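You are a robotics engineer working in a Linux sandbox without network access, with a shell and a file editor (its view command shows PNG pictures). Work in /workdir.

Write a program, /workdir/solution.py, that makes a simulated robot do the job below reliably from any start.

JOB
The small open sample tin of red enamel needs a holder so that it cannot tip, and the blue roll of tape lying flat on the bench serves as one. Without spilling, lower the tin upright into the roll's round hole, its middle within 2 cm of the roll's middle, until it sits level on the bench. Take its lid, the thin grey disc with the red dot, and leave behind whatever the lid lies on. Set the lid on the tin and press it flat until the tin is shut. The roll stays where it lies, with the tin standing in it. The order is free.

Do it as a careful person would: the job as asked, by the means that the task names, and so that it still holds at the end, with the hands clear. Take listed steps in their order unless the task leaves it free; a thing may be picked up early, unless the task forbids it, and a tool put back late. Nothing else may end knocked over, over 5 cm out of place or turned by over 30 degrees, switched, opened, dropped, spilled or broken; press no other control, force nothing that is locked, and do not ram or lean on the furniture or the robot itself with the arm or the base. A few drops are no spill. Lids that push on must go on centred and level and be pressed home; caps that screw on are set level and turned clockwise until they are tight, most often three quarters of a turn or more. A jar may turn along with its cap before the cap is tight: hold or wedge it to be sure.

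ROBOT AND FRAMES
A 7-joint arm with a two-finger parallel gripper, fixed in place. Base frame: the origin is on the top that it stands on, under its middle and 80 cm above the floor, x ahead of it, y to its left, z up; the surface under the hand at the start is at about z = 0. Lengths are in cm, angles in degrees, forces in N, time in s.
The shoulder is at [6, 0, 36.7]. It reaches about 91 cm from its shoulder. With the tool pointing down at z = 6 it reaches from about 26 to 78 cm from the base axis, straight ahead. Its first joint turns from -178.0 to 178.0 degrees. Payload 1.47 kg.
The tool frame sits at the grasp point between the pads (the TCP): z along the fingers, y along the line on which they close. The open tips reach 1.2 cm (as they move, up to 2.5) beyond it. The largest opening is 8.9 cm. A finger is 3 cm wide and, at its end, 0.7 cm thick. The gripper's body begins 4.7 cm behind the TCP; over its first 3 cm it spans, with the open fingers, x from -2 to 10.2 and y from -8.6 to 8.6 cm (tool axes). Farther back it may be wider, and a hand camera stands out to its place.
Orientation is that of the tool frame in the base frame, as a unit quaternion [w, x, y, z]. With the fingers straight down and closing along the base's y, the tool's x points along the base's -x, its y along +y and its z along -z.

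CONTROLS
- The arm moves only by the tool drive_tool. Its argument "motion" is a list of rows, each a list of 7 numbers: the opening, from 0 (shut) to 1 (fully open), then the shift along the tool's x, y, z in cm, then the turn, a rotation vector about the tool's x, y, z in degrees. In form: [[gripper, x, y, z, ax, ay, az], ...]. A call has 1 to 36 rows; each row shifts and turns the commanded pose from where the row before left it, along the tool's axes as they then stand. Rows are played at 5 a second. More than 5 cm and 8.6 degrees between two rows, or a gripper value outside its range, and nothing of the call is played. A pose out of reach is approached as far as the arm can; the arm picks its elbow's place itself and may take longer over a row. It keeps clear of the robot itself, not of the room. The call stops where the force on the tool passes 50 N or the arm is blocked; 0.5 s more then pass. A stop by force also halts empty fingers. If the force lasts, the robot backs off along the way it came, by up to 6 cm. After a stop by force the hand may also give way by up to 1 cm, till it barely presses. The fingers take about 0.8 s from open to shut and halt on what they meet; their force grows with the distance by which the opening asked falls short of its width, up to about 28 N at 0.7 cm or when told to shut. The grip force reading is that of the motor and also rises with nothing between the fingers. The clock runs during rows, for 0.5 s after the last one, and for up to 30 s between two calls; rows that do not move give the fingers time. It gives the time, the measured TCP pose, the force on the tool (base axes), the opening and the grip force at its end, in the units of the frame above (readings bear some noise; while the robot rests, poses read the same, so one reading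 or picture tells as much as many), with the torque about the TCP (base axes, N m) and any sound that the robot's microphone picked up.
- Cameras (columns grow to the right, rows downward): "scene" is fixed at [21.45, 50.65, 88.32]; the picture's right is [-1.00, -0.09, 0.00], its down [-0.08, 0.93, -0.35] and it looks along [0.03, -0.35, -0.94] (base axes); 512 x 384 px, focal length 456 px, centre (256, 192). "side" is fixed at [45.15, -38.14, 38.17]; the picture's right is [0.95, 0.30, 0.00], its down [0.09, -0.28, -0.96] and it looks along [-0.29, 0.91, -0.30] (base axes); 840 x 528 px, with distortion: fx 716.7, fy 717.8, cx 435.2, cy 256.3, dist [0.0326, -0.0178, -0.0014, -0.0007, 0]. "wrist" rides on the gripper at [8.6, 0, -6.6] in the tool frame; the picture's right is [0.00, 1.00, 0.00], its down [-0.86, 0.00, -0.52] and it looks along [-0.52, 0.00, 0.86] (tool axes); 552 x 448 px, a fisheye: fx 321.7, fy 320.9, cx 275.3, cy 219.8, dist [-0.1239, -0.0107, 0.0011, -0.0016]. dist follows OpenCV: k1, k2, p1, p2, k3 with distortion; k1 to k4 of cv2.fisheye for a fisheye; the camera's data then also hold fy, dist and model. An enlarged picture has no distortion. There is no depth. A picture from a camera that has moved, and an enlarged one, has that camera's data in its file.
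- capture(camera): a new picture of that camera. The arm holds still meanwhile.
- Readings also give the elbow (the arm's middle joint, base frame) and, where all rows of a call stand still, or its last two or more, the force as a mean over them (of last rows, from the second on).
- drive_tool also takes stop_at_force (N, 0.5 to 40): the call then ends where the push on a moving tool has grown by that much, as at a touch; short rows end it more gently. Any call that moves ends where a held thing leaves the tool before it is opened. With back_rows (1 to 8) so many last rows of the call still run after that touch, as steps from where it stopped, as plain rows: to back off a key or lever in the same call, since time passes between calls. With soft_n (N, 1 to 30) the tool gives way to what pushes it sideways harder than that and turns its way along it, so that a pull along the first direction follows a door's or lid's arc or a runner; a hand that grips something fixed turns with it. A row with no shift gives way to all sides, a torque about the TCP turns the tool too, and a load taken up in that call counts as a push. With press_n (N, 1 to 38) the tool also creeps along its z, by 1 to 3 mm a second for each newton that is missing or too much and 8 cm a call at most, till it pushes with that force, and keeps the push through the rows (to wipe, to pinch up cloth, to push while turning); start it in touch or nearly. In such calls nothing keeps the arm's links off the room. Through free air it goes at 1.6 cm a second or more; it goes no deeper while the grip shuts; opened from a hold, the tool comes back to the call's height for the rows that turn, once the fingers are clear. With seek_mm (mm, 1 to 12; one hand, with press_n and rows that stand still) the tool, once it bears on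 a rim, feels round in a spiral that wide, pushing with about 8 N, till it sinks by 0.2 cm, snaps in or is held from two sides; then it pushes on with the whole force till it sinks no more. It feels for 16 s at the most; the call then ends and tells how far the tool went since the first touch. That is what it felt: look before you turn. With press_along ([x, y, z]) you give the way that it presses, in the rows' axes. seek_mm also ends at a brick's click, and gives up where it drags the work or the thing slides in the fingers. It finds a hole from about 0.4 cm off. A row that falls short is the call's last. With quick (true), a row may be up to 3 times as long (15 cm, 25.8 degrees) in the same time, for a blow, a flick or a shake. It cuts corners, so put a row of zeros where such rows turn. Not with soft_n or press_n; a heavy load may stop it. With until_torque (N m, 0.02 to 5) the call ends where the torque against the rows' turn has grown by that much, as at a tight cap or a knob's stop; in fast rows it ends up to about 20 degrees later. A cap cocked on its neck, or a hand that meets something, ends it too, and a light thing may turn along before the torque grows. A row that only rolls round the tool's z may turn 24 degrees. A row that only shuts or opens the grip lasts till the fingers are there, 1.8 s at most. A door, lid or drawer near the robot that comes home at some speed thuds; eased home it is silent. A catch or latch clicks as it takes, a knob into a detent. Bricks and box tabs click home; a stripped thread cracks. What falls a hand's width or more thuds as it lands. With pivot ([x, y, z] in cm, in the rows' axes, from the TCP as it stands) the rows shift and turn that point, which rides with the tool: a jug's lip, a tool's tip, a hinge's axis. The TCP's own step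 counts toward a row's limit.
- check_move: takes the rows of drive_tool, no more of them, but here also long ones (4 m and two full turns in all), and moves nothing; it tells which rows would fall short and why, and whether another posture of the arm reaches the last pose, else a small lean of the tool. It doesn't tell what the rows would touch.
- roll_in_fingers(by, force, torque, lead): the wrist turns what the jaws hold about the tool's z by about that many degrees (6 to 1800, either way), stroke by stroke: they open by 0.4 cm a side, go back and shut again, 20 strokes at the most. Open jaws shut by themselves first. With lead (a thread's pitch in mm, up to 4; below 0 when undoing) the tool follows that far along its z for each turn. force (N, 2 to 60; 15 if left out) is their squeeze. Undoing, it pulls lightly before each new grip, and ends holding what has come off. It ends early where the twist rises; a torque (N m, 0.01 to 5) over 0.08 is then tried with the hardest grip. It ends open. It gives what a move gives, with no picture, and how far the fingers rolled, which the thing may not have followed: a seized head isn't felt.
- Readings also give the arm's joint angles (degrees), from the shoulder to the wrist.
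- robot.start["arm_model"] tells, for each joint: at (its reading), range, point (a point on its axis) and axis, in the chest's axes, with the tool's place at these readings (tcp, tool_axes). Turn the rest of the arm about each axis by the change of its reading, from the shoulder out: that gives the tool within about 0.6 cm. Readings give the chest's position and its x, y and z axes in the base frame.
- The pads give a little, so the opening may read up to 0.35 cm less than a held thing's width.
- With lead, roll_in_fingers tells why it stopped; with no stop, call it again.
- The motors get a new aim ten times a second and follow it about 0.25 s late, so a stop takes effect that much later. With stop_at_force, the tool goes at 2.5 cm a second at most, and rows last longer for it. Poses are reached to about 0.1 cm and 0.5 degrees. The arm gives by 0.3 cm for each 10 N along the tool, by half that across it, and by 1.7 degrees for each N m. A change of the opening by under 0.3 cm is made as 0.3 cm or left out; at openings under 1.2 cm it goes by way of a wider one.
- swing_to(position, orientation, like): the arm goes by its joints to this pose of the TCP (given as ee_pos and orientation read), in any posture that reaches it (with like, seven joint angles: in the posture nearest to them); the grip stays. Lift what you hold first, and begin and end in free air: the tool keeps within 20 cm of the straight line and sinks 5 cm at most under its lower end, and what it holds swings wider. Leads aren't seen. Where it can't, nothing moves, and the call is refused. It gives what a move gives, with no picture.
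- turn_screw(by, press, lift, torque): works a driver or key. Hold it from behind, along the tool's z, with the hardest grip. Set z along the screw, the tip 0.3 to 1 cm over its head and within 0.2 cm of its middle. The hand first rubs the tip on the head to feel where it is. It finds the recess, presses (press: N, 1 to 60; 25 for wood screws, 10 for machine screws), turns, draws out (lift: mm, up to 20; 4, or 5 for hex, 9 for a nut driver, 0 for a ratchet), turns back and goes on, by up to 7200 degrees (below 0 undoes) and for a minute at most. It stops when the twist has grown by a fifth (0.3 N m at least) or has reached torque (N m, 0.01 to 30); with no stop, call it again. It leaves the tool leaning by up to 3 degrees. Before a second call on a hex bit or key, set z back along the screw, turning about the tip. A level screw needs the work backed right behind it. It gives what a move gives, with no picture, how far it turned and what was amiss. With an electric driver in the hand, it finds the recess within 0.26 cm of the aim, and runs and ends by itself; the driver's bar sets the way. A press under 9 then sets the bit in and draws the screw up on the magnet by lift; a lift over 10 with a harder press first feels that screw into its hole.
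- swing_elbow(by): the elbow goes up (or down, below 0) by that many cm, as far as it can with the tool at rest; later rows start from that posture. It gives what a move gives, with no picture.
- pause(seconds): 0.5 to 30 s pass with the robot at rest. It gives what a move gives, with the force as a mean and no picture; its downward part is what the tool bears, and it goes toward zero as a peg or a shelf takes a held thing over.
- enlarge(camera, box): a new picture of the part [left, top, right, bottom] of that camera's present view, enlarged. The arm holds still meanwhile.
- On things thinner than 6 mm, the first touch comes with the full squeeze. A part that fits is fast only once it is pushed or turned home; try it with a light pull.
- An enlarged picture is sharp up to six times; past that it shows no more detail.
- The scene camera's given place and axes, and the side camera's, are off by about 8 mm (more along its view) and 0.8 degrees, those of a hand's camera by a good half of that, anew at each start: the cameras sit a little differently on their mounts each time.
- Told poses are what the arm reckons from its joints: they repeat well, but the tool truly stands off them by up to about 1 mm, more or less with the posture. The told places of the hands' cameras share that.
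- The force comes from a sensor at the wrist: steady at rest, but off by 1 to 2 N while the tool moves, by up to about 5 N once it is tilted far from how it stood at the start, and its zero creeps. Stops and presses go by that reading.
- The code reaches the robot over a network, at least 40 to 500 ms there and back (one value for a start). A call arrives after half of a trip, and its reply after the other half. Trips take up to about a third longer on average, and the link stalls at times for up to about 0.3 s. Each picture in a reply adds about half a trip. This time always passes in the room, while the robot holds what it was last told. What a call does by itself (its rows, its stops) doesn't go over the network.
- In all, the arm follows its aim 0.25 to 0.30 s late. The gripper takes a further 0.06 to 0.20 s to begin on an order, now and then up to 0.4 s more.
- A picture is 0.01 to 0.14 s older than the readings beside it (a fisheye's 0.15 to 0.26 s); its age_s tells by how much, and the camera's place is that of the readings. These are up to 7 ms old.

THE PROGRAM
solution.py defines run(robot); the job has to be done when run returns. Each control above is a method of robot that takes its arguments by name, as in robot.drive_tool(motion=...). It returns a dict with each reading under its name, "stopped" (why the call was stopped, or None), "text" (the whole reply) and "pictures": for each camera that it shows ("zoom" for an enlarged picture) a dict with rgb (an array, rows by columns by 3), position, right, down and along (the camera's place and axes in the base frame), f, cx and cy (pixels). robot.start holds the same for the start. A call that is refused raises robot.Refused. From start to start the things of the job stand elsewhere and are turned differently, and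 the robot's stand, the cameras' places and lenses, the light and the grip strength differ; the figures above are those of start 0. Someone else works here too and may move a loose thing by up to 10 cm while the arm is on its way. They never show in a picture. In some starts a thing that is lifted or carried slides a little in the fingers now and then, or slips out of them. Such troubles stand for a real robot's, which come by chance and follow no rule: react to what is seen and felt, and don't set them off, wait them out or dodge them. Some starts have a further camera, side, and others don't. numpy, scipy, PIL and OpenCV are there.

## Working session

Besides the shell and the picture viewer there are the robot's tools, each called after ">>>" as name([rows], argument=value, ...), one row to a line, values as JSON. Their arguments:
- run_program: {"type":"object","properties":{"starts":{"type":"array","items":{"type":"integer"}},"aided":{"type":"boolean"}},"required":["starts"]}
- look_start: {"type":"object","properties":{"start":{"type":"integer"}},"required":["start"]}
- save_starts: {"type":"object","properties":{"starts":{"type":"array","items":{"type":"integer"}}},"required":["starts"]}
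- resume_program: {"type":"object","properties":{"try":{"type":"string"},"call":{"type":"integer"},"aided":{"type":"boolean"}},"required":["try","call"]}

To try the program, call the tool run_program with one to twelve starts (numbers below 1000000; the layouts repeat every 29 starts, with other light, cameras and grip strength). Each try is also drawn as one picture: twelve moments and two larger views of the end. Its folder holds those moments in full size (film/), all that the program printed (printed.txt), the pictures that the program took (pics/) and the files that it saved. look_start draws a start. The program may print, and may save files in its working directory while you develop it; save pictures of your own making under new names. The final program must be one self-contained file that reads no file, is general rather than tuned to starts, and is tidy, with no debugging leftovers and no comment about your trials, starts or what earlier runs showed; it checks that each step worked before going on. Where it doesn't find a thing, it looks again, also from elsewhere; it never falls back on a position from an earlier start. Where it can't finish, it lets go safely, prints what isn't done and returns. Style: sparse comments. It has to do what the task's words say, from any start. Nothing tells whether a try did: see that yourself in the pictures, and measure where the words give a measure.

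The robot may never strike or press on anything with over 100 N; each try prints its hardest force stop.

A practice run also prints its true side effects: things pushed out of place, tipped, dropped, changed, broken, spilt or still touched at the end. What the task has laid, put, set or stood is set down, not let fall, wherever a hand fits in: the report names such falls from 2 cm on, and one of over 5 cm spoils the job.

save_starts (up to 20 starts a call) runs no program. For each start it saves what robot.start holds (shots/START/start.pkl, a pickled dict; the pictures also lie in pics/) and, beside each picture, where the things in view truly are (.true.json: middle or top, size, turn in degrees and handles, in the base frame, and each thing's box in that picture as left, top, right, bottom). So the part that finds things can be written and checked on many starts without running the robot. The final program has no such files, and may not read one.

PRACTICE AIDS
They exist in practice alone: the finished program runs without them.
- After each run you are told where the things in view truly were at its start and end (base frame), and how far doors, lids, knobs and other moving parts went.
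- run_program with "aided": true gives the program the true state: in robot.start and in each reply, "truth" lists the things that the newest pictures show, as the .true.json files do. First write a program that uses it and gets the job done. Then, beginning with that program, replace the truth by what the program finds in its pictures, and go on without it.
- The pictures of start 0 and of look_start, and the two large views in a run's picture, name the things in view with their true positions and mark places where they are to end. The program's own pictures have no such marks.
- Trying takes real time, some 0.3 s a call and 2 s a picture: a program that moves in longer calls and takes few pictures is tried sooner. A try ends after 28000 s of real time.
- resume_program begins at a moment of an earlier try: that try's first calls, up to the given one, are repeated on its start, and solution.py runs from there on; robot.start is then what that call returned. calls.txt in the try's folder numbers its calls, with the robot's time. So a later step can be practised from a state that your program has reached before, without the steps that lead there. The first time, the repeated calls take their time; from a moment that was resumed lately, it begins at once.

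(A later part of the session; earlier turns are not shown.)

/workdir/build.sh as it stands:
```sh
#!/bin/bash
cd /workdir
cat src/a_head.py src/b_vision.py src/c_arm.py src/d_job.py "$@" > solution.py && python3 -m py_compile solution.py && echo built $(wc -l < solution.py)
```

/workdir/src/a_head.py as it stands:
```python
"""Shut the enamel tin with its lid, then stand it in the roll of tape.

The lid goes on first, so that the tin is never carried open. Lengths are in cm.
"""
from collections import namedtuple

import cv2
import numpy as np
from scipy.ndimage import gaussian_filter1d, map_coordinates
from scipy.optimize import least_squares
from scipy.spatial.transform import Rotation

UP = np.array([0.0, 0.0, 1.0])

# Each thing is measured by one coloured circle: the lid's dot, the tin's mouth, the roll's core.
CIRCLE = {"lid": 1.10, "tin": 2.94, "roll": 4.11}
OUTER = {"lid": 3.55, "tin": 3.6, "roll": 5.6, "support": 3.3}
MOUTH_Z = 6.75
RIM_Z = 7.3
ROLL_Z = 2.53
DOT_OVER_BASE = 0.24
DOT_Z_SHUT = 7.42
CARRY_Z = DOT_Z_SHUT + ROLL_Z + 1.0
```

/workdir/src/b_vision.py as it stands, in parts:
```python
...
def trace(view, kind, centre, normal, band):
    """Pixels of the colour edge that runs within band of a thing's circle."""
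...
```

```bash
cd /workdir && sed -n '/grip<take_tin/,$p' runs/008_start20/trace.txt | cut -c1-200 | sed 's/\[[-0-9., ]*\] *$//' | head -75; ls runs/008_start20/pics | grep png | tr '\n' ' '
```

```text
78 rest<jaws<grip<take_tin<house_tin 123.7 [49.33, 1.09, 5.42] F [0.2, 0.2, 0.1] [-0.03, 0.05, 0.0] w 7.59 0.0 
79 rest<jaws<grip<take_tin<house_tin 125.5 [49.34, 1.08, 5.42] F [0.3, -0.3, 0.4] [0.03, 0.01, -0.02] w 7.2 19.9 
      TRUE lid ([49.2, 1.2, 7.4], 0)
80 enlarge<measure<in_hand<grip<take_tin<house_tin enlarge {'camera': 'wrist', 'box': [176, 275, 364, 448]}
   >> in hand [ 0.102 -0.044 -1.993] 
81 move<take_tin<house_tin 128.7 [49.37, 1.06, 8.96] F [-1.4, -0.2, 2.9] [0.02, 0.01, -0.02] w 7.04 18.8 
      TRUE small enamel tin ([49.3, 1.1, 3.6], 0)
      TRUE lid ([49.3, 1.1, 7.4], 0)
82 enlarge<measure<in_hand<level<carry_tin<aim_at_roll enlarge {'camera': 'wrist', 'box': [175, 272, 365, 448]}
83 move<travel<hold_at<recover 130.5 [49.31, 1.14, 8.97] F [0.3, -0.9, 2.7] [-0.07, -0.01, -0.02] w 7.04 19.0 
      TRUE small enamel tin ([49.2, 1.2, 3.6], 0)
      TRUE lid ([49.3, 1.2, 7.4], 0)
84 move<recover 131.7 [49.26, 1.17, 8.98] F [-0.5, 0.2, 1.2] [0.0, 0.1, 0.0] w 7.04 19.0 [28.8, 23.2, -24.8, 135.7, 23.7, 24.9, -17.7] stopped in row 2: the force on the tool changed by as much as was
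      TRUE lid ([49.2, 1.2, 7.4], 0)
85 rest<jaws<let_go<recover 133.3 [49.27, 1.16, 8.98] F [0.1, -0.1, 0.0] [0.01, 0.01, -0.01] w 8.88 0.1 
      TRUE small enamel tin ([49.1, 1.3, 3.6], 0)
      TRUE lid ([49.1, 1.3, 7.4], 0)
86 move<rise<recover 134.9 [49.2, 1.15, 12.87] F [0.5, -0.2, -0.1] [0.02, 0.09, -0.02] w 8.88 0.1 
87 rest<jaws<house_tin 136.1 [49.2, 1.15, 12.87] F [0.6, 0.0, -0.2] [0.0, 0.09, -0.01] w 8.88 0.1 
88 move<rise<travel<study<house_tin 137.7 [49.22, 1.14, 16.95] F [0.1, -0.4, 0.0] [0.05, 0.01, -0.01] w 8.88 0.1 
89 move<travel<study<house_tin 140.4 [44.4, 17.24, 16.93] F [0.0, 0.1, 0.0] [-0.03, -0.01, -0.01] w 8.88 0.2 
90 capture<study<house_tin capture {'camera': 'wrist'}
91 enlarge<measure<study<house_tin enlarge {'camera': 'wrist', 'box': [195, 38, 354, 197]}
92 move<rise<travel<study<house_tin 142.7 [44.43, 17.23, 18.36] F [0.2, -0.2, 0.1] [0.01, 0.04, -0.02] w 8.88 0.1 
93 move<travel<study<house_tin 145.5 [45.26, 1.06, 18.39] F [0.2, -0.2, 0.0] [0.01, 0.03, -0.01] w 8.88 0.0 
94 capture<study<house_tin capture {'camera': 'wrist'}
95 enlarge<measure<study<house_tin enlarge {'camera': 'wrist', 'box': [221, 83, 322, 184]}
96 move<travel<take_tin<house_tin 148.8 [49.23, 1.4, 11.1] F [0.2, -0.3, 0.2] [0.02, 0.04, -0.02] w 8.88 0.0 
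97 enlarge<measure<take_tin<house_tin enlarge {'camera': 'wrist', 'box': [206, 194, 344, 332]}
   >> shut dot [49.234  1.268  7.394] 
98 move<settle<take_tin<house_tin 150.8 [49.18, 1.34, 10.03] F [0.3, -0.1, 0.0] [0.02, 0.04, 0.0] w 8.88 0.1 
99 move<settle<take_tin<house_tin 152.2 [49.25, 1.25, 10.01] F [0.3, -0.1, 0.0] [0.01, 0.05, -0.01] w 8.88 0.0 
100 move<take_tin<house_tin 155.3 [49.26, 1.27, 5.44] F [-0.1, -0.1, 0.5] [0.01, -0.03, -0.01] w 8.88 0.0 
101 rest<jaws<grip<take_tin<house_tin 156.7 [49.23, 1.26, 5.42] F [0.2, 0.0, 0.0] [0.0, 0.02, -0.01] w 7.59 0.0 
102 rest<jaws<grip<take_tin<house_tin 158.7 [49.22, 1.26, 5.42] F [0.0, -0.6, 0.7] [0.04, 0.04, 0.0] w 7.13 19.9 
      TRUE lid ([49.1, 1.4, 7.4], 0)
103 enlarge<measure<in_hand<grip<take_tin<house_tin enlarge {'camera': 'wrist', 'box': [177, 274, 365, 448]}
   >> in hand [ 0.101 -0.065 -2.013] 
104 move<take_tin<house_tin 162.0 [49.26, 1.36, 8.8] F [0.3, -0.3, -2.3] [0.03, 0.04, -0.02] w 7.13 19.9 
      TRUE small enamel tin ([49.2, 1.4, 7.0], 0)
      TRUE lid ([49.2, 1.4, 10.8], 0)
105 enlarge<measure<in_hand<level<carry_tin<aim_at_roll enlarge {'camera': 'wrist', 'box': [174, 273, 364, 448]}
   >> in hand [ 0.111 -0.045 -2.063] 
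106 move<travel<hold_at<carry_tin<aim_at_roll 165.0 [48.66, 8.57, 8.81] F [0.7, -0.1, -2.0] [0.01, 0.09, -0.01] w 7.04 20.2 
      TRUE small enamel tin ([48.5, 8.6, 6.9], 1)
      TRUE lid ([48.6, 8.6, 10.7], 1)
107 enlarge<measure<in_hand<level<carry_tin<aim_at_roll enlarge {'camera': 'wrist', 'box': [174, 274, 364, 448]}
   >> in hand [ 0.071 -0.007 -1.938] 
108 move<rise<travel<hold_at<carry_tin 166.7 [48.62, 8.55, 8.93] F [0.7, -0.3, -2.3] [0.03, 0.09, -0.01] w 7.04 20.2 
      TRUE small enamel tin ([48.5, 8.6, 7.0], 1)
      TRUE lid ([48.5, 8.6, 10.8], 1)
109 move<travel<hold_at<carry_tin<aim_at_roll 169.7 [47.98, 18.8, 8.91] F [0.5, -0.4, 0.4] [0.0, 0.16, 0.01] w 7.15 19.9 
      TRUE small enamel tin ([47.5, 18.6, 6.0], 2)
      TRUE lid ([47.6, 18.7, 9.8], 2)
      TRUE masking tape ([47.9, 18.9, 1.3], 0)
110 enlarge<measure<aim_at_roll<lower_tin<house_tin enlarge {'camera': 'wrist', 'box': [167, 108, 382, 323]}
   >> roll [48.063 18.737  2.407] (array([47.955, 18.916,  2.407]), 101)
111 enlarge<measure<in_hand<level<set_down<lower_tin enlarge {'camera': 'wrist', 'box': [176, 272, 365, 448]}
   >> in hand [-0.228 -0.062 -0.956] 
112 move<level<set_down<lower_tin<house_tin 171.9 [47.95, 18.91, 8.94] F [0.7, -0.1, 0.1] [0.02, 0.08, -0.02] w 7.13 19.4 
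      TRUE small enamel tin ([47.5, 18.8, 6.0], 2)
      TRUE lid ([47.6, 18.9, 9.8], 2)
      TRUE masking tape ([47.9, 19.0, 1.3], 0)
113 enlarge<measure<in_hand<level<set_down<lower_tin enlarge {'camera': 'wrist', 'box': [182, 261, 357, 435]}
   >> in hand [-0.17  -0.038 -0.915] 
114 move<settle<set_down<lower_tin<house_tin 173.7 [48.28, 19.15, 9.41] F [0.4, -0.1, -2.4] [-0.01, 0.05, -0.01] w 7.13 20.5 
      TRUE small enamel tin ([47.9, 19.0, 6.5], 2)
      TRUE lid ([47.9, 19.1, 10.2], 2)
115 move<settle<set_down<lower_tin<house_tin 175.1 [48.28, 19.15, 9.4] F [0.3, -0.1, -2.5] [0.01, 0.04, -0.01] w 7.13 20.1 
116 move<settle<set_down<lower_tin<house_tin 176.5 [48.27, 19.0, 9.44] F [0.3, -0.1, -2.3] [0.01, 0.04, 0.0] w 7.13 20.0 
      TRUE small enamel tin ([47.9, 18.9, 6.5], 2)
      TRUE lid ([47.9, 18.9, 10.3], 2)
117 move<set_down<lower_tin<house_tin 182.2 [48.33, 19.09, 6.58] F [0.8, -0.3, -2.3] [0.04, 0.11, -0.01] w 7.13 19.4 [41.3, 29.2, -14.9, 130.0, 20.0, 20.9, -14.4] stopped in row 24: the force on the t
      TRUE small enamel tin ([47.9, 19.0, 3.6], 1)
      TRUE lid ([48.0, 19.0, 7.4], 1)
000_scene.png 000_side.png 000_wrist.png 006_wrist.png 007_zoom.png 010_zoom.png 013_zoom.png 015_zoom.png 018_zoom.png 020_zoom.png 025_wrist.png 026_zoom.png 028_zoom.png 036_zoom.png 043_wrist.png 044_zoom.png 046_zoom.png 047_zoom.png 052_zoom.png 057_zoom.png 082_wrist.png 083_zoom.png 087_wrist.png 088_zoom.png 090_zoom.png 099_zoom.png 101_zoom.png 111_wrist.png 112_zoom.png 116_wrist.png 117_zoom.png 119_zoom.png 126_zoom.png 128_zoom.png 131_zoom.png 134_zoom.png 135_zoom.png 137_zoom.png 143_zoom.png 151_wrist.png 153_zoom.png 154_zoom.png 
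```

```bash
cd /workdir && cat > dev/summ.py <<'E'
import sys,glob,re,ast,numpy as np,pickle
for d in sorted(glob.glob('runs/'+sys.argv[1]+'_start*'),key=lambda x:int(x.split('start')[-1])):
    try: L=open(d+'/trace.txt').read().split('\n')
    except Exception: continue
    pos={}; held=None; moves=[]; last=''
    hands=[]; notes=[]
    for l in L:
        m=re.match(r'\s+TRUE (.*) \((\[.*\]), (.*)\)',l)
        if m:
            n,p=m[1],np.array(ast.literal_eval(m[2]))
            if n in pos and np.linalg.norm(p-pos[n])>0.6 and not any(k in last for k in('take_','carry','hold_at','set_down','level','lower_tin')): moves.append((n,pos[n].tolist(),p.tolist(),last.split()[0]))
            pos[n]=p
        elif re.match(r'\d',l): last=l
        elif '>> in hand' in l: hands.append(float(re.findall(r'-?\d+\.\d*',l)[2]))
        elif '>> set down' in l: notes.append(re.sub(r'\s+',' ',l.split('down')[1].split(']')[0])+']')
        elif '>> calib' in l: notes.append('z%.2f'%(float(re.findall(r'-?\d+\.\d*',l)[2])-(2.53 if 'roll' in l else 6.75)))
        elif '>> seated' in l: notes.append('seated'+re.sub(r'\s+',' ',l.split('seated')[1]))
    print(d.split('/')[1],moves,' '.join(notes),'| hand',' '.join('%.1f'%h for h in hands))
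E
python3 dev/summ.py 007; python3 dev/summ.py 008
```

```text
007_start1 [] z0.03  True [0.027 0.06 0.031] seated [0.061 0.034 0.75 ] 0.639  True [-0.01 -0.082 -0.083] | hand 1.4 1.4 1.3 -1.9 -1.9 -1.9 -1.9
007_start2 [] z0.01  True [0.034 0.039 0.055] seated [0.024 0.047 0.832] 0.566  True [-0.015 -0.013 0.033] | hand 1.3 1.3 1.3 -2.0 -2.0 -2.0 -2.0
007_start3 [] z-0.13  True [ 0.012 -0.009 0.17 ] seated [ 0.02 -0.02 0.893] 0.516  True [-0.011 0.097 0.087] | hand 1.4 1.4 1.4 -2.0 -2.0 -2.0 -2.0
007_start4 [] z-0.05  True [ 0.023 -0.001 0.102] seated [-0.004 0.016 0.845] 0.618  True [-0.084 -0.048 0.023] | hand 1.4 1.4 1.4 -2.0 -2.0 -2.0 -2.0
007_start5 [] z-0.03  True [0.043 0.012 0.089] seated [0.054 0.044 0.856] 0.516  True [-0.061 -0.069 0.016] | hand 1.3 1.3 1.4 -2.1 -2.0 -2.1 -2.0
007_start6 [] z0.08  True [0.041 0.009 0.063] seated [-0.023 0.031 0.798] 0.693  True [-0.045 -0.051 0.003] | hand 1.4 1.4 1.3 -2.0 -1.9 -2.0 -1.9 -2.0 -0.2 -0.3 -0.3
007_start7 [] z-0.09  True [0.049 0.064 0.23 ] seated [0.062 0.044 0.964] 0.317  True [ 0.077 -0.016 0.154] | hand 1.4 1.5 1.5 -1.9 -1.9 -1.9 -1.9
007_start8 [] z-0.03  True [-0.015 -0.003 0.032] seated [-0.029 0.068 0.816] 0.779  True [-0.005 0.029 0.024] | hand 1.3 1.3 1.3 -2.0 -2.0 -2.0 -2.0
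007_start9 [] z0.12  True [ 0.084 0.052 -0.098] seated [0.069 0.073 0.721] 0.803  True [-0.034 0.032 -0.078] | hand 1.4 1.4 1.4 -1.9 -1.9 -1.9 -1.9
007_start10 [] z-0.16  True [ 0.04 -0.007 0.21 ] seated [0.046 0.007 0.927] 0.688  True [-0.037 0.068 0.096] | hand 1.4 1.3 1.3 -2.0 -2.0 -2.0 -2.0
007_start11 [] z0.07  True [ 0.038 0.032 -0.043] seated [-0.007 0.004 0.773] 0.708  True [ 0.053 0.003 -0.034] | hand 1.4 1.4 1.5 -1.9 -1.9 -1.9 -1.8
007_start12 [] z0.09  True [-0.032 -0.037 -0.004] seated [-0.053 -0.074 0.773] 0.567  True [-0.009 0.013 -0.013] | hand 1.4 1.4 1.5 -1.9 -2.0 -1.5 -1.5
008_start13 [] z0.10  True [ 0.022 -0.028 0.016] seated [ 0.054 -0.025 0.83 ] 0.476  True [-0.001 -0.068 -0.02 ] | hand 1.4 1.4 1.4 -2.0 -2.0 -2.0 -2.1 -2.0
008_start14 [] z0.04  True [0.017 0.023 0.005] seated [0.038 0.042 0.813] 0.476  True [-0.048 0.021 0.032] | hand 1.4 1.4 1.4 -2.0 -1.9 -2.0 -1.9 -1.9
008_start15 [] z-0.06  True [0.035 0.054 0.038] seated [0.001 0.058 0.845] 0.662  True [-0.087 -0.039 0.02 ] | hand 1.4 1.4 1.4 -1.9 -1.9 -1.9 -1.9 -1.8
008_start16 [] z-0.02  True [-0.04 -0.007 0.161] seated [-0.041 0.01 0.884] 0.214  True [-0.065 0.024 0.04 ] | hand 1.5 1.5 1.5 -2.0 -2.0 -2.0 -2.0 -2.0
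008_start17 [] z0.13  True [ 0.024 0.026 -0.054] seated [ 0.028 -0.044 0.729] 0.516  True [-0.033 0.018 -0.025] | hand 1.4 1.3 1.4 -2.0 -2.0 -1.5 -1.0 -1.0
008_start18 [] z0.30  True [-0.024 -0.05 -0.079] seated [-0.004 -0.02 0.757] 0.459  True [ 0.015 -0.016 -0.036] | hand 1.4 1.4 1.4 -2.0 -2.0 -1.6 -1.7 -1.7
008_start19 [] z-0.16  True [0.008 0.015 0.212] seated [-0.041 0.007 0.905] 0.7  True [-0.036 0.023 0.162] | hand 1.4 1.4 1.4 -1.9 -1.9 -1.9 -1.9 -1.9
008_start20 [] z-0.12  True [0.058 0.029 0.244] seated [0.035 0.038 0.946] 0.51  True [0.109 0.034 0.204] | hand 1.3 1.4 1.3 -2.0 -2.0 -2.1 -1.9 -1.0 -0.9 -0.9
008_start21 [] z-0.06  True [-0.027 -0.016 0.122] seated [-0.056 0.016 0.934] 1.056  True [-0.024 -0.041 0.056] | hand 1.4 1.4 1.4 -2.0 -2.0 -2.0 -2.0 -2.0
008_start22 [] z-0.00  True [-0.004 0.029 0.237] seated [0.037 0.024 0.879] 0.281  True [0.025 0.043 0.076] | hand 1.4 1.4 1.4 -1.9 -1.9 -1.9 -1.9 -2.0
008_start23 [] z-0.00  True [0.081 0.01 0.012] seated [-0.012 0.003 0.839] 0.512  True [-0.013 0.009 0.004] | hand 1.4 1.4 1.4 -1.9 -1.9 -1.9 -1.9 -2.0
008_start24 [] z0.11  True [0.045 0.031 0.171] seated [0.021 0.098 0.824] 0.179  True [ 0.035 -0.007 -0.003] | hand 1.5 1.7 1.7 -1.9 -1.9 -1.7 -1.6 -1.6
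```

>>> run_program(starts=[25,26,27,28,29,30,31,32,33,34,35,36], aided=true)

```text
start 25: the program ran to its end; ended at 138 s after 100 calls; force stops 0; side effects: none; picture: runs/009_start25/film.png
truly, at the start (base frame, cm): small enamel tin middle [55.9, 24.5, 3.6], turned -6.0 degrees; paint bench middle [31.8, -17.7, -40.0], turned 135.0 degrees; masking tape middle [34.2, 27.9, 1.3], turned 135.0 degrees; spray cup middle [38.0, -15.9, 6.0], turned 135.0 degrees; lid middle [26.2, 44.5, 6.4], turned 135.0 degrees; dial middle [26.2, 44.5, 4.8], turned to 0.0 degrees (shut 0.0, open 355.0); kitchen timer middle [26.2, 44.5, 1.7], turned 135.0 degrees
truly, at the end (base frame, cm): small enamel tin middle [34.1, 27.9, 3.6], turned 12.0 degrees; paint bench middle [31.8, -17.7, -40.0], turned 135.0 degrees; lid middle [34.1, 27.9, 7.3], turned 114.0 degrees; masking tape middle [34.2, 27.9, 1.3], turned 135.0 degrees; dial middle [26.2, 44.5, 4.8], turned to 0.0 degrees (shut 0.0, open 355.0); kitchen timer middle [26.2, 44.5, 1.7], turned 135.0 degrees; spray cup middle [38.0, -15.9, 6.0], turned 135.0 degrees
truly, parts that move: dial turns from 0 (shut) to 355 (open) degrees: 0 at the start, 0 to 0 on the way, 0 at the end
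Done: the tin is shut and stands in the roll.

start 26: the program ran to its end; ended at 163 s after 101 calls; force stops 0; side effects: none; picture: runs/009_start26/film.png
truly, at the start (base frame, cm): small enamel tin middle [46.2, 3.3, 3.6], turned 104.0 degrees; paint bench middle [24.7, -17.7, -40.0], turned 135.0 degrees; masking tape middle [38.2, 21.4, 1.3], turned 135.0 degrees; spray cup middle [30.9, -15.9, 6.0], turned 135.0 degrees
truly, at the end (base frame, cm): small enamel tin middle [38.3, 21.4, 3.6], turned 135.0 degrees; paint bench middle [24.7, -17.7, -40.0], turned 135.0 degrees; lid middle [38.3, 21.4, 7.3], turned 92.0 degrees; masking tape middle [38.2, 21.4, 1.3], turned 135.0 degrees; dial middle [19.1, 44.5, 4.8], turned to 0.0 degrees (shut 0.0, open 355.0); kitchen timer middle [19.1, 44.5, 1.7], turned 135.0 degrees; spray cup middle [30.9, -15.9, 6.0], turned 135.0 degrees
truly, parts that move: dial turns from 0 (shut) to 355 (open) degrees: 0 at the start, 0 to 0 on the way, 0 at the end
Done: the tin is shut and stands in the roll.

start 27: the program ran to its end; ended at 139 s after 95 calls; force stops 0; side effects: none; picture: runs/009_start27/film.png
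truly, at the start (base frame, cm): small enamel tin middle [28.7, -35.1, 3.6], turned -65.0 degrees; paint bench middle [35.0, 15.0, -40.0], turned 0.0 degrees
truly, at the end (base frame, cm): small enamel tin middle [49.3, -26.0, 3.6], turned -39.0 degrees; paint bench middle [35.0, 15.0, -40.0], turned 0.0 degrees; lid middle [49.3, -26.0, 7.3], turned -14.0 degrees; masking tape middle [49.4, -26.1, 1.3], turned 0.0 degrees; spray cup middle [31.9, 9.3, 6.0], turned 0.0 degrees; dial middle [83.0, -25.0, 4.8], turned to 0.0 degrees (shut 0.0, open 355.0); kitchen timer middle [83.0, -25.0, 1.7], turned 0.0 degrees
truly, parts that move: dial turns from 0 (shut) to 355 (open) degrees: 0 at the start, 0 to 0 on the way, 0 at the end
Done: the tin is shut and stands in the roll.

start 28: the program ran to its end; ended at 139 s after 95 calls; force stops 0; side effects: none; picture: runs/009_start28/film.png
truly, at the start (base frame, cm): small enamel tin middle [44.3, 9.3, 3.6], turned 158.0 degrees; paint bench middle [24.7, -17.7, -40.0], turned 135.0 degrees; masking tape middle [34.0, 21.0, 1.3], turned 135.0 degrees; spray cup middle [30.9, -15.9, 6.0], turned 135.0 degrees
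truly, at the end (base frame, cm): small enamel tin middle [34.1, 20.9, 3.6], turned -179.0 degrees; paint bench middle [24.7, -17.7, -40.0], turned 135.0 degrees; lid middle [34.1, 20.9, 7.3], turned 93.0 degrees; masking tape middle [34.0, 21.0, 1.3], turned 135.0 degrees; dial middle [19.1, 44.5, 4.8], turned to 0.0 degrees (shut 0.0, open 355.0); kitchen timer middle [19.1, 44.5, 1.7], turned 135.0 degrees; spray cup middle [30.9, -15.9, 6.0], turned 135.0 degrees
truly, parts that move: dial turns from 0 (shut) to 355 (open) degrees: 0 at the start, 0 to 0 on the way, 0 at the end
Done: the tin is shut and stands in the roll.

start 29: the program ran to its end; ended at 176 s after 119 calls; force stops 0; side effects: none; picture: runs/009_start29/film.png
truly, at the start (base frame, cm): small enamel tin middle [38.7, 17.7, 3.6], turned 118.0 degrees; paint bench middle [28.3, -14.1, -40.0], turned 135.0 degrees; masking tape middle [42.6, 35.8, 1.3], turned 135.0 degrees; lid middle [22.6, 48.1, 6.4], turned 135.0 degrees; dial middle [22.6, 48.1, 4.8], turned to 0.0 degrees (shut 0.0, open 355.0); kitchen timer middle [22.6, 48.1, 1.7], turned 135.0 degrees
truly, at the end (base frame, cm): small enamel tin middle [42.5, 35.8, 3.6], turned 141.0 degrees; paint bench middle [28.3, -14.1, -40.0], turned 135.0 degrees; lid middle [42.5, 35.8, 7.3], turned 111.0 degrees; masking tape middle [42.6, 35.8, 1.3], turned 135.0 degrees; dial middle [22.6, 48.1, 4.8], turned to 0.0 degrees (shut 0.0, open 355.0); kitchen timer middle [22.6, 48.1, 1.7], turned 135.0 degrees
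truly, parts that move: dial turns from 0 (shut) to 355 (open) degrees: 0 at the start, 0 to 0 on the way, 0 at the end
Beginning the step again: the tin slipped out of the fingers.
Done: the tin is shut and stands in the roll.

start 30: the program ran to its end; ended at 186 s after 100 calls; force stops 0; side effects: none; picture: runs/009_start30/film.png
truly, at the start (base frame, cm): small enamel tin middle [31.8, 30.7, 3.6], turned 33.0 degrees; paint bench middle [28.3, -14.1, -40.0], turned 135.0 degrees; spray cup middle [34.5, -12.3, 6.0], turned 135.0 degrees; masking tape middle [50.7, 34.0, 1.3], turned 135.0 degrees; water bottle cap middle [47.6, -22.2, 0.6], turned 135.0 degrees
truly, at the end (base frame, cm): small enamel tin middle [50.7, 34.0, 3.6], turned 25.0 degrees; paint bench middle [28.3, -14.1, -40.0], turned 135.0 degrees; lid middle [50.7, 34.0, 7.3], turned 108.0 degrees; masking tape middle [50.7, 34.0, 1.3], turned 135.0 degrees; dial middle [22.6, 48.1, 4.8], turned to 0.0 degrees (shut 0.0, open 355.0); kitchen timer middle [22.6, 48.1, 1.7], turned 135.0 degrees
truly, parts that move: dial turns from 0 (shut) to 355 (open) degrees: 0 at the start, 0 to 0 on the way, 0 at the end
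Done: the tin is shut and stands in the roll.

start 31: the program ran to its end; ended at 29 s after 16 calls; force stops 0; side effects: none; picture: runs/009_start31/film.png
truly, at the start (base frame, cm): small enamel tin middle [67.7, 12.6, 3.6], turned 42.0 degrees; paint bench middle [28.3, -14.1, -40.0], turned 135.0 degrees; masking tape middle [37.2, 24.7, 1.3], turned 135.0 degrees; lid middle [22.6, 48.1, 6.4], turned 135.0 degrees; dial middle [22.6, 48.1, 4.8], turned to 0.0 degrees (shut 0.0, open 355.0); kitchen timer middle [22.6, 48.1, 1.7], turned 135.0 degrees
truly, at the end (base frame, cm): small enamel tin middle [67.7, 12.6, 3.6], turned 42.0 degrees; paint bench middle [28.3, -14.1, -40.0], turned 135.0 degrees; masking tape middle [37.2, 24.7, 1.3], turned 135.0 degrees; lid middle [22.6, 48.1, 6.4], turned 135.0 degrees; dial middle [22.6, 48.1, 4.8], turned to 0.0 degrees (shut 0.0, open 355.0); kitchen timer middle [22.6, 48.1, 1.7], turned 135.0 degrees; spray cup middle [34.5, -12.3, 6.0], turned 135.0 degrees
truly, parts that move: dial turns from 0 (shut) to 355 (open) degrees: 0 at the start, 0 to 0 on the way, 0 at the end
   # 15 move<calibrate 27.7  {'out of reach, approached as far as the arm can': "row 1 (row 1: the arm can't take that pose from this posture; short by 0.6 cm and 2.0 degrees)"}
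Not done: a move fell short: None

start 32: the program ran to its end; ended at 171 s after 126 calls; force stops 0; side effects: none; picture: runs/009_start32/film.png
truly, at the start (base frame, cm): small enamel tin middle [62.9, 13.3, 3.6], turned -143.0 degrees; paint bench middle [28.3, -14.1, -40.0], turned 135.0 degrees; lid middle [22.6, 48.1, 6.4], turned 135.0 degrees; dial middle [22.6, 48.1, 4.8], turned to 0.0 degrees (shut 0.0, open 355.0); kitchen timer middle [22.6, 48.1, 1.7], turned 135.0 degrees; masking tape middle [43.5, 22.4, 1.3], turned 135.0 degrees
truly, at the end (base frame, cm): small enamel tin middle [43.4, 22.4, 3.6], turned -114.0 degrees; paint bench middle [28.3, -14.1, -40.0], turned 135.0 degrees; lid middle [43.4, 22.4, 7.3], turned 107.0 degrees; masking tape middle [43.5, 22.4, 1.3], turned 135.0 degrees; dial middle [22.6, 48.1, 4.8], turned to 0.0 degrees (shut 0.0, open 355.0); spray cup middle [34.5, -12.3, 6.0], turned 135.0 degrees; kitchen timer middle [22.6, 48.1, 1.7], turned 135.0 degrees
truly, parts that move: dial turns from 0 (shut) to 355 (open) degrees: 0 at the start, 0 to 0 on the way, 0 at the end
   # 89 move<travel<hold_at<carry_tin<aim_at_roll 123.0 stopped in row 11: the held thing left the tool; the commanded pose is now the measured one {}
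Beginning the step again: the tin slipped out of the fingers.
Done: the tin is shut and stands in the roll.

start 33: the program ran to its end; ended at 162 s after 97 calls; force stops 0; side effects: none; picture: runs/009_start33/film.png
truly, at the start (base frame, cm): small enamel tin middle [42.6, 25.3, 3.6], turned -96.0 degrees; paint bench middle [28.3, -14.1, -40.0], turned 135.0 degrees; lid middle [22.6, 48.1, 6.4], turned 135.0 degrees; dial middle [22.6, 48.1, 4.8], turned to 0.0 degrees (shut 0.0, open 355.0); kitchen timer middle [22.6, 48.1, 1.7], turned 135.0 degrees; masking tape middle [25.9, 32.3, 1.3], turned 135.0 degrees; bare batten middle [-10.2, 46.4, 0.9], turned -137.0 degrees
truly, at the end (base frame, cm): small enamel tin middle [25.9, 32.2, 3.6], turned -72.0 degrees; paint bench middle [28.3, -14.1, -40.0], turned 135.0 degrees; lid middle [25.9, 32.2, 7.3], turned 122.0 degrees; masking tape middle [25.9, 32.3, 1.3], turned 135.0 degrees; dial middle [22.6, 48.1, 4.8], turned to 0.0 degrees (shut 0.0, open 355.0); kitchen timer middle [22.6, 48.1, 1.7], turned 135.0 degrees; bare batten middle [-10.2, 46.4, 0.9], turned -137.0 degrees; spray cup middle [34.5, -12.3, 6.0], turned 135.0 degrees
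truly, parts that move: dial turns from 0 (shut) to 355 (open) degrees: 0 at the start, 0 to 0 on the way, 0 at the end
Done: the tin is shut and stands in the roll.

start 34: the program ran to its end; ended at 141 s after 101 calls; force stops 0; side effects: none; picture: runs/009_start34/film.png
truly, at the start (base frame, cm): small enamel tin middle [47.4, 32.2, 3.6], turned 166.0 degrees; paint bench middle [28.3, -21.2, -40.0], turned 135.0 degrees; spray cup middle [34.5, -19.4, 6.0], turned 135.0 degrees; masking tape middle [31.9, 24.3, 1.3], turned 135.0 degrees; water bottle cap middle [47.6, -29.3, 0.6], turned 135.0 degrees
truly, at the end (base frame, cm): small enamel tin middle [31.8, 24.1, 3.6], turned 171.0 degrees; paint bench middle [28.3, -21.2, -40.0], turned 135.0 degrees; lid middle [31.8, 24.1, 7.3], turned 109.0 degrees; masking tape middle [31.9, 24.3, 1.3], turned 135.0 degrees; dial middle [22.6, 41.0, 4.8], turned to 0.0 degrees (shut 0.0, open 355.0); kitchen timer middle [22.6, 41.0, 1.7], turned 135.0 degrees; spray cup middle [34.5, -19.4, 6.0], turned 135.0 degrees
truly, parts that move: dial turns from 0 (shut) to 355 (open) degrees: 0 at the start, 0 to 0 on the way, 0 at the end
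Done: the tin is shut and stands in the roll.

start 35: the program ran to its end; ended at 259 s after 155 calls; force stops 0; side effects: none; picture: runs/009_start35/film.png
truly, at the start (base frame, cm): small enamel tin middle [69.1, 12.7, 3.6], turned 30.0 degrees; paint bench middle [28.3, -14.1, -40.0], turned 135.0 degrees; lid middle [22.6, 48.1, 6.4], turned 135.0 degrees; masking tape middle [31.6, 40.5, 1.3], turned 135.0 degrees; dial middle [22.6, 48.1, 4.8], turned to 0.0 degrees (shut 0.0, open 355.0); kitchen timer middle [22.6, 48.1, 1.7], turned 135.0 degrees
truly, at the end (base frame, cm): small enamel tin middle [31.7, 40.5, 3.6], turned 64.0 degrees; paint bench middle [28.3, -14.1, -40.0], turned 135.0 degrees; lid middle [31.7, 40.5, 7.3], turned 103.0 degrees; masking tape middle [31.6, 40.5, 1.3], turned 135.0 degrees; dial middle [22.6, 48.1, 4.8], turned to 0.0 degrees (shut 0.0, open 355.0); kitchen timer middle [22.6, 48.1, 1.7], turned 135.0 degrees; bare batten middle [-9.1, 47.4, 0.9], turned -137.0 degrees
truly, parts that move: dial turns from 0 (shut) to 355 (open) degrees: 0 at the start, 0 to 0 on the way, 0 at the end
Beginning the step again: the tin has slid to the fingertips.
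   # 113 move<travel<hold_at<carry_tin<aim_at_roll 190.9 stopped in row 6: the held thing left the tool; the commanded pose is now the measured one {}
Beginning the step again: the tin slipped out of the fingers.
Done: the tin is shut and stands in the roll.

start 36: the program ran to its end; ended at 178 s after 129 calls; force stops 0; side effects: none; picture: runs/009_start36/film.png
truly, at the start (base frame, cm): small enamel tin middle [64.2, -24.0, 3.6], turned -101.0 degrees; paint bench middle [35.0, 15.0, -40.0], turned 0.0 degrees
truly, at the end (base frame, cm): small enamel tin middle [81.6, -14.3, 3.6], turned -104.0 degrees; paint bench middle [35.0, 15.0, -40.0], turned 0.0 degrees; lid middle [81.6, -14.3, 7.4], turned -13.0 degrees; masking tape middle [81.6, -14.2, 1.3], turned 0.0 degrees; dial middle [83.0, -25.0, 4.8], turned to 0.1 degrees (shut 0.0, open 355.0); kitchen timer middle [83.0, -25.0, 1.7], turned 0.0 degrees; bare batten middle [105.0, 1.3, 0.9], turned 88.0 degrees; pencilled batten middle [114.0, 0.3, 0.9], turned 92.0 degrees
truly, parts that move: dial turns from 0 (shut) to 355 (open) degrees: 0 at the start, 0 to 0.1 on the way, 0.1 at the end
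Beginning the step again: the tin is not seen in the fingers.
Done: the tin is shut and stands in the roll.
```

```bash
cd /workdir; cat runs/009_start31/trace.txt | cut -c1-260; python3 dev/summ.py 009
```

```text
1 move<unfold 1.9 [38.12, 30.51, 34.03] F [-0.2, 0.0, 0.1] [0.0, -0.04, 0.0] w 8.88 0.0 [37.4, -5.6, 5.9, 120.9, 0.6, 64.6, -137.0]  
      TRUE small enamel tin ([67.7, 12.6, 3.6], 0)
      TRUE masking tape ([37.2, 24.7, 1.3], 0)
      TRUE lid ([22.6, 48.1, 6.4], 0)
      TRUE kitchen timer ([22.6, 48.1, 1.7], 0)
2 unfold<_run_code 5.4 [36.41, 28.91, 33.98] F [0.1, 0.0, 0.3] [0.0, 0.01, 0.0] w 8.88 0.1 [41.0, -9.9, 2.4, 125.6, 0.4, 64.4, -0.4]  
3 move<travel<study<calibrate 8.0 [33.4, 20.93, 19.99] F [0.0, 0.1, 0.3] [-0.01, -0.01, 0.0] w 8.88 0.2 [37.2, -11.3, 0.2, 152.4, 0.2, 39.1, -0.4]  
4 move<travel<study<calibrate 9.3 [33.43, 20.96, 17.03] F [-0.1, -0.2, 0.2] [0.03, -0.03, 0.0] w 8.88 0.1 [37.0, -6.3, 0.3, 153.7, 0.2, 32.8, -0.4]  
5 capture<study<calibrate capture {'camera': 'wrist'}
6 enlarge<measure<study<calibrate enlarge {'camera': 'wrist', 'box': [182, 15, 346, 178]}
7 move<calibrate 13.7 [35.89, 26.28, 15.07] F [0.1, -0.4, 0.0] [0.06, 0.0, 0.0] w 8.88 0.0 [37.5, 5.8, 3.7, 143.7, -0.5, 30.7, 88.1]  
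8 enlarge<calibrate enlarge {'camera': 'wrist', 'box': [174, 44, 374, 245]}
9 move<calibrate 18.0 [35.65, 23.54, 15.03] F [-0.1, 0.0, 0.5] [0.0, -0.01, -0.01] w 8.88 0.1 [30.6, 2.8, 7.8, 147.7, -1.1, 29.6, 1.0]  
10 enlarge<calibrate enlarge {'camera': 'wrist', 'box': [172, 44, 373, 246]}
11 move<calibrate 22.3 [38.28, 23.06, 15.01] F [0.2, -0.2, 0.2] [0.03, 0.01, -0.01] w 8.88 0.0 [23.7, 5.7, 11.6, 144.2, -2.5, 30.1, -86.0]  
12 enlarge<calibrate enlarge {'camera': 'wrist', 'box': [173, 43, 375, 245]}
13 move<calibrate 26.6 [37.23, 24.87, 17.13] F [0.0, -0.1, 0.6] [0.0, 0.03, 0.0] w 8.88 0.2 [43.3, 3.9, 8.8, 145.5, 118.3, -7.7, -106.8]  
14 enlarge<calibrate enlarge {'camera': 'wrist', 'box': [192, 172, 357, 336]}
15 move<calibrate 27.7 [37.23, 24.87, 17.11] F [0.0, -0.2, 0.6] [0.01, 0.02, 0.0] w 8.88 0.0 [43.3, 4.0, 8.8, 145.5, 118.2, -7.7, -106.7]  {'out of reach, approached as far as the arm can': "row 1 (row 1: the arm can't take that pose from this posture; short b
16 rest<jaws<let_go<recover 28.9 [37.23, 24.87, 17.11] F [-0.1, -0.1, 0.6] [0.0, 0.01, 0.0] w 8.88 0.1 [43.3, 4.0, 8.8, 145.5, 118.2, -7.7, -106.7]  
009_start25 [] z-0.24  True [ 0.028 -0.025 0.105] seated [0.055 0.01 0.903] 0.638  True [-0.079 0.007 0.099] | hand 1.4 1.5 1.5 -1.9 -1.9 -1.9 -1.9 -1.9
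009_start26 [] z0.25  True [ 0.008 0.045 -0.078] seated [-0.015 0.028 0.678] 0.545  True [ 0.114 0.043 -0.138] | hand 1.4 1.4 1.3 -2.0 -1.9 -1.3 -1.3 -1.3 -1.3
009_start27 [] z0.07  True [-0.001 -0.023 0.142] seated [0.005 0.011 0.783] 0.25  True [-0.031 0.007 -0.021] | hand 1.5 1.5 1.5 -2.0 -2.0 -2.0 -2.0 -2.0
009_start28 [] z0.03  True [0.013 0.014 0.064] seated [ 0.017 -0.013 0.824] 0.45  True [ 0.111 -0.019 0.049] | hand 1.3 1.4 1.4 -2.0 -2.0 -2.0 -2.0 -2.0
009_start29 [] z-0.02  True [-0.037 -0.006 0.186] seated [-0.053 -0.038 0.854] 1.107  True [-0.029 0.028 0.056] | hand 1.4 1.4 1.3 -1.9 -1.9 -2.4 -2.5 -2.5 -2.5
009_start30 [] z0.01  True [0.009 0.084 0.002] seated [0.054 0.082 0.818] 0.656  True [ 0.034 0.021 -0.003] | hand 1.4 1.4 1.4 -1.9 -1.9 -1.9 -1.9 -1.8
009_start31 []  | hand 
009_start32 [] z-0.06  True [ 0.014 -0.071 0.108] seated [ 0.033 -0.046 0.89 ] 0.603  True [0. 0.011 0.07 ] | hand 1.4 1.4 1.4 -2.0 -2.0 -1.9 -2.0 -1.9 -1.8
009_start33 [] z-0.03  True [0.001 0.008 0.024] seated [ 0.004 -0.012 0.818] 0.674  True [-0.007 0.009 -0.023] | hand 1.4 1.5 1.4 -2.0 -2.0 -1.9 -1.9 -1.9
009_start34 [] z-0.15  True [-0.034 0.07 0.217] seated [-0.047 0.075 0.99 ] 0.63  True [ 0.019 -0.024 0.202] | hand 1.4 1.4 1.4 -2.0 -2.0 -2.0 -1.9 -2.0
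009_start35 [('small enamel tin', [69.2, 12.7, 6.6], [69.2, 12.7, 3.6], '90'), ('lid', [69.2, 12.7, 10.4], [69.2, 12.7, 7.3], '90')] z0.11  True [-0.001 -0.033 -0.011] seated [ 0.016 -0.046 0.79 ] 0.576  True [ 0.079 0.043 -0.069] | hand 1.4 1.3 1.3 -1.9 0.3 1.0 -1.8 -1.9 -1.9 -1.9 -1.8 -1.8 -1.9
009_start36 [] z0.01  True [ 0.037 -0.011 0.415] seated [ 0.047 -0.012 0.858] 0.259  True [ 0.005 -0.071 0.073] | hand 1.4 1.3 1.4 -1.8 -1.8 -1.9 -1.9 -1.8 -1.4 -1.4
```

```bash
cd /workdir && for s in 29 36; do echo == $s; sed -n '/grip<take_tin/,$p' runs/009_start$s/trace.txt | grep -v enlarge | cut -c1-170 | sed 's/\[[-0-9., ]*\]* *$//' | head -22; done
```

```text
== 29
74 rest<jaws<grip<take_tin<house_tin 111.7 [38.71, 17.68, 5.46] F [0.3, 0.3, 0.1] [-0.04, 0.05, 0.0] w 7.57 0.0 
75 rest<jaws<grip<take_tin<house_tin 113.6 [38.77, 17.71, 5.48] F [1.3, 0.6, 0.5] [-0.02, 0.02, 0.0] w 7.2 21.9 
      TRUE small enamel tin ([38.5, 17.6, 3.6], 0)
      TRUE lid ([38.5, 17.7, 7.4], 0)
   >> in hand [-0.025 -0.107 -1.944] 
77 move<take_tin<house_tin 116.6 [38.76, 17.69, 9.0] F [0.2, 0.2, -2.4] [-0.01, 0.02, 0.0] w 7.2 21.4 
      TRUE small enamel tin ([38.5, 17.6, 7.1], 0)
      TRUE lid ([38.5, 17.6, 10.9], 0)
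   >> in hand [-0.011 -0.069 -1.915] 
79 move<rise<travel<hold_at<carry_tin 118.2 [38.77, 17.68, 9.1] F [0.1, 0.3, -2.4] [-0.03, 0.02, 0.0] w 7.2 22.2 
      TRUE small enamel tin ([38.5, 17.6, 7.2], 0)
      TRUE lid ([38.5, 17.6, 11.0], 0)
80 move<travel<hold_at<carry_tin<aim_at_roll 120.9 [40.78, 25.89, 9.57] F [-0.4, -3.3, 10.0] [-0.21, 0.01, 0.01] w 6.12 3.7 
      TRUE small enamel tin ([39.9, 24.8, 3.6], 0)
      TRUE lid ([39.9, 24.8, 7.3], 0)
81 rest<jaws<let_go<recover 123.0 [40.79, 25.93, 9.53] F [0.2, 0.2, 0.1] [-0.02, 0.04, 0.0] w 8.88 0.0 
82 move<rise<recover 124.6 [40.65, 25.81, 12.51] F [0.1, 0.1, 0.0] [0.0, 0.03, 0.0] w 8.88 0.1 
83 rest<jaws<house_tin 125.7 [40.65, 25.81, 12.5] F [0.0, 0.2, -0.1] [-0.01, 0.01, -0.01] w 8.88 0.1 
84 move<rise<travel<study<house_tin 127.2 [40.63, 25.79, 16.5] F [0.1, 0.2, 0.1] [-0.03, 0.03, -0.01] w 8.88 0.2 
85 move<travel<study<house_tin 129.5 [39.65, 32.98, 16.5] F [0.1, 0.2, 0.0] [-0.02, 0.02, 0.0] w 8.88 0.0 
86 capture<study<house_tin capture {'camera': 'wrist'}
88 move<rise<travel<study<house_tin 131.4 [39.66, 32.96, 17.94] F [-0.1, 0.2, -0.1] [-0.02, -0.01, 0.0] w 8.88 0.0 
== 36
80 rest<jaws<grip<take_tin<house_tin 111.2 [64.16, -23.92, 5.46] F [0.4, 0.2, 0.3] [0.0, 0.08, 0.0] w 7.6 0.0 
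81 rest<jaws<grip<take_tin<house_tin 113.1 [64.15, -23.94, 5.47] F [0.1, -0.5, 0.4] [0.02, 0.04, 0.01] w 7.07 28.0 
   >> in hand [ 0.695 -0.057 -1.833] 
83 move<take_tin<house_tin 115.9 [64.14, -23.91, 8.96] F [0.2, 0.2, -2.1] [0.0, 0.05, -0.01] w 7.07 27.4 
      TRUE small enamel tin ([64.3, -24.0, 7.1], 0)
      TRUE lid ([64.3, -23.9, 10.8], 0)
      TRUE lid ([64.3, -24.0, 10.8], 0)
   >> in hand [ 0.738 -0.024 -1.844] 
85 move<travel<hold_at<carry_tin<aim_at_roll 118.7 [72.64, -19.19, 9.23] F [0.0, -1.4, 2.7] [-0.04, 0.11, 0.01] w 7.03 27.3 
      TRUE small enamel tin ([72.3, -19.0, 3.6], 0)
      TRUE lid ([72.3, -19.0, 7.3], 0)
87 move<travel<hold_at<recover 121.4 [64.36, -23.75, 9.23] F [2.0, 1.5, 3.4] [-0.06, 0.04, -0.01] w 7.03 27.2 
      TRUE small enamel tin ([64.0, -23.6, 3.6], 0)
      TRUE lid ([64.0, -23.6, 7.3], 0)
88 move<recover 122.6 [64.31, -23.7, 9.24] F [-0.1, 0.4, -0.8] [-0.08, 0.05, -0.01] w 7.03 27.1 [-24.9, 41.3, 2.4, 107.4, -6.7, 12.3, 5.1] stopped in row 3: the force on 
      TRUE small enamel tin ([63.9, -23.5, 3.6], 0)
      TRUE lid ([63.9, -23.5, 7.3], 0)
89 rest<jaws<let_go<recover 124.2 [64.41, -23.72, 9.23] F [0.0, 0.4, 0.1] [-0.04, 0.02, -0.01] w 8.85 0.1 
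      TRUE small enamel tin ([64.0, -23.6, 3.6], 0)
      TRUE lid ([64.0, -23.6, 7.3], 0)
90 move<rise<recover 125.6 [64.36, -23.71, 12.98] F [0.2, 0.2, -0.1] [-0.01, 0.03, -0.01] w 8.85 0.1 
91 rest<jaws<house_tin 126.7 [64.36, -23.72, 12.97] F [0.2, 0.3, -0.1] [-0.02, 0.03, -0.01] w 8.85 0.0 
```

```bash
cd /workdir && python3 - <<'E'
import pickle,numpy as np,glob
np.set_printoptions(precision=2,suppress=True,linewidth=200)
d=pickle.load(open('shots/0/start.pkl','rb'))
for k,v in d['arm_model'].items(): print(k,np.array(v).tolist())
print({(tuple(np.round(pickle.load(open(f'shots/{s}/start.pkl','rb'))['chest position'],0))) for s in range(40)})
for r in ['008_start16','009_start27','008_start22','008_start19']:
    print(r)
    for n,name,kw,rep in pickle.load(open(f'runs/{r}/log.pkl','rb')):
        if 'joint angles' in rep and rep['joint angles'][5]<12: print('  ',n,rep['t'],rep['ee_pos'],rep['joint angles'])
E
```

```text
at [82.89, -3.46, 5.66, 120.74, 0.38, 62.69, -91.6]
range [[-175.0, 175.0], [-116.0, 118.0], [-175.0, 175.0], [-3.0, 181.0], [-175.0, 175.0], [-95.0, 178.0], [-175.0, 175.0]]
point [[6.0, 0.0, 0.0], [6.0, 0.0, 0.0], [5.78, -1.76, 29.25], [5.91, 3.48, 29.57], [6.83, 37.46, 20.75], [6.83, 37.46, 20.75], [7.05, 45.06, 11.05]]
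axis [[0.0, 0.0, 1.0], [-0.9923, 0.1238, 0.0], [-0.0075, -0.0599, 0.9982], [-0.9997, 0.0255, -0.006], [0.0254, 0.8883, -0.4586], [-0.9996, 0.0285, -0.0001], [0.0001, 0.0003, -1.0]]
slides [False, False, False, False, False, False, False]
tcp [7.05, 45.07, -3.93]
tool_axes [[-1.0, 0.0005, -0.0001], [0.0005, 1.0, 0.0003], [0.0001, 0.0003, -1.0]]
{(np.float64(-0.0), np.float64(-0.0), np.float64(37.0))}
008_start16
   13 31.1 [36.8, -33.12, 17.0] [-39.7, 8.7, 4.9, 146.1, 71.6, -6.6, -61.2]
   33 66.5 [33.14, -29.19, 12.58] [-75.1, 16.3, 32.3, 164.2, 17.8, -30.8, -17.4]
   36 69.0 [34.9, -31.06, 11.21] [-71.4, 22.3, 29.0, 158.4, 20.4, -31.4, -20.9]
   39 72.2 [36.51, -32.77, 10.2] [-68.5, 26.3, 26.4, 153.2, 21.9, -30.6, -23.1]
   40 74.5 [36.5, -32.78, 9.4] [-68.2, 28.4, 25.8, 152.7, 21.4, -32.1, -23.2]
   42 76.6 [36.49, -32.78, 9.38] [-68.2, 28.4, 25.8, 152.7, 21.4, -32.1, -23.2]
   43 78.2 [36.49, -32.78, 9.38] [-68.2, 28.4, 25.8, 152.7, 21.4, -32.1, -23.2]
   44 80.6 [36.51, -32.83, 12.94] [-68.8, 19.0, 27.0, 154.8, 22.5, -25.0, -21.9]
009_start27
   13 27.8 [48.71, -25.65, 17.09] [-32.3, 12.5, 0.5, 145.3, -4.2, -5.6, 3.1]
   33 59.0 [26.98, -32.61, 12.74] [-28.7, 14.8, -32.4, 166.5, -15.9, -31.5, 15.3]
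   36 60.5 [27.3, -32.86, 11.27] [-30.3, 20.1, -30.5, 164.7, -16.9, -34.9, 17.6]
   39 63.1 [28.56, -34.96, 10.24] [-33.1, 24.6, -28.2, 159.3, -18.9, -34.4, 20.3]
   40 65.4 [28.6, -34.98, 9.38] [-33.4, 27.1, -27.5, 158.6, -18.5, -36.1, 20.6]
   42 67.0 [28.6, -34.98, 9.38] [-33.4, 27.1, -27.5, 158.6, -18.5, -36.1, 20.7]
   43 68.3 [28.6, -34.98, 9.37] [-33.4, 27.1, -27.5, 158.6, -18.5, -36.1, 20.7]
   44 70.5 [28.56, -34.96, 12.95] [-31.1, 16.4, -30.4, 161.2, -18.4, -28.1, 17.9]
008_start22
   13 30.1 [59.66, -28.51, 17.13] [-13.1, 27.9, -11.8, 119.9, 32.2, 5.2, -25.7]
   33 59.6 [54.84, -25.66, 12.65] [-33.8, 28.5, 12.7, 132.5, 34.1, -14.0, -32.2]
   36 61.8 [57.09, -26.83, 11.21] [-31.3, 33.5, 9.9, 126.4, 33.9, -12.8, -32.2]
   39 64.7 [59.23, -27.99, 10.19] [-28.8, 37.6, 7.0, 120.4, 33.7, -10.7, -31.8]
   40 67.2 [59.23, -27.99, 9.35] [-29.8, 39.0, 8.0, 120.0, 33.1, -11.8, -31.8]
   42 69.0 [59.23, -27.99, 9.35] [-29.8, 39.0, 8.0, 120.0, 33.1, -11.8, -31.8]
   43 70.5 [59.23, -27.99, 9.34] [-29.8, 39.1, 8.1, 120.0, 33.1, -11.8, -31.8]
   44 72.8 [59.18, -28.01, 12.91] [-25.4, 33.1, 3.2, 121.8, 34.1, -7.1, -30.8]
008_start19
   13 30.4 [51.79, 1.75, 17.04] [-3.6, 7.8, 11.5, 152.4, 26.4, -8.9, -21.9]
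   83 138.0 [30.49, 12.74, 8.99] [40.1, 1.4, -12.1, 167.8, 1.8, 10.7, -1.4]
   86 140.3 [30.46, 12.76, 8.43] [40.0, 3.2, -11.3, 167.7, 4.1, 9.1, -3.0]
   87 145.9 [30.52, 12.81, 5.51] [33.0, 12.4, -1.7, 165.9, 13.7, 1.6, -10.0]
   89 148.0 [30.52, 12.81, 5.52] [33.0, 12.4, -1.7, 165.9, 13.7, 1.6, -10.0]
   90 149.4 [30.52, 12.81, 5.51] [33.0, 12.4, -1.7, 165.9, 13.7, 1.6, -10.0]
```

```bash
cd /workdir && grep -n "" runs/009_start31/calls.txt | cut -c1-110 | sed -n 12,18p; cat > dev/x1.py <<'E'


def run(robot):
    now = robot.start
    print(now["joint angles"], now["ee_pos"], list(now))
    R = Rotation.from_quat(np.roll(now["orientation"], -1)).as_matrix()
    def chk(name, rows):
        r = robot.check_move(motion=rows)
        print(name, "->", r["text"][:420].replace("\n", " | "))
    chk("rise", [[1, *(R.T @ [0, 0, 1.0]), 0, 0, 0]] * 8)
    chk("unlean", [[1, 0, 0, 0, 0, -2.0, 0]] * 14)
    chk("unlean fine", [[1, 0, 0, 0, 0, -0.8, 0]] * 35)
    chk("lean", [[1, 0, 0, 0, 0, 2.0, 0]] * 14)
    chk("both", [[1, *(R.T @ [0, 0, 0.55]), 0, -1.7, 0]] * 5)
    r = robot.swing_to(position=now["ee_pos"], orientation=now["orientation"], like=[40, 5, 0, 140, 0, 0, 0])
    print(r["t"] - now["t"], r["joint angles"], r["ee_pos"], r["text"][:300])
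    chk("unlean", [[1, 0, 0, 0, 0, -2.0, 0]] * 14)
    chk("lean", [[1, 0, 0, 0, 0, 2.0, 0]] * 14)
E
./build.sh dev/x1.py
```

```text
12:12 22.4 s enlarge
13:13 26.6 s drive_tool
14:14 26.7 s enlarge
15:15 27.7 s drive_tool
16:16 28.9 s drive_tool
built 868
```

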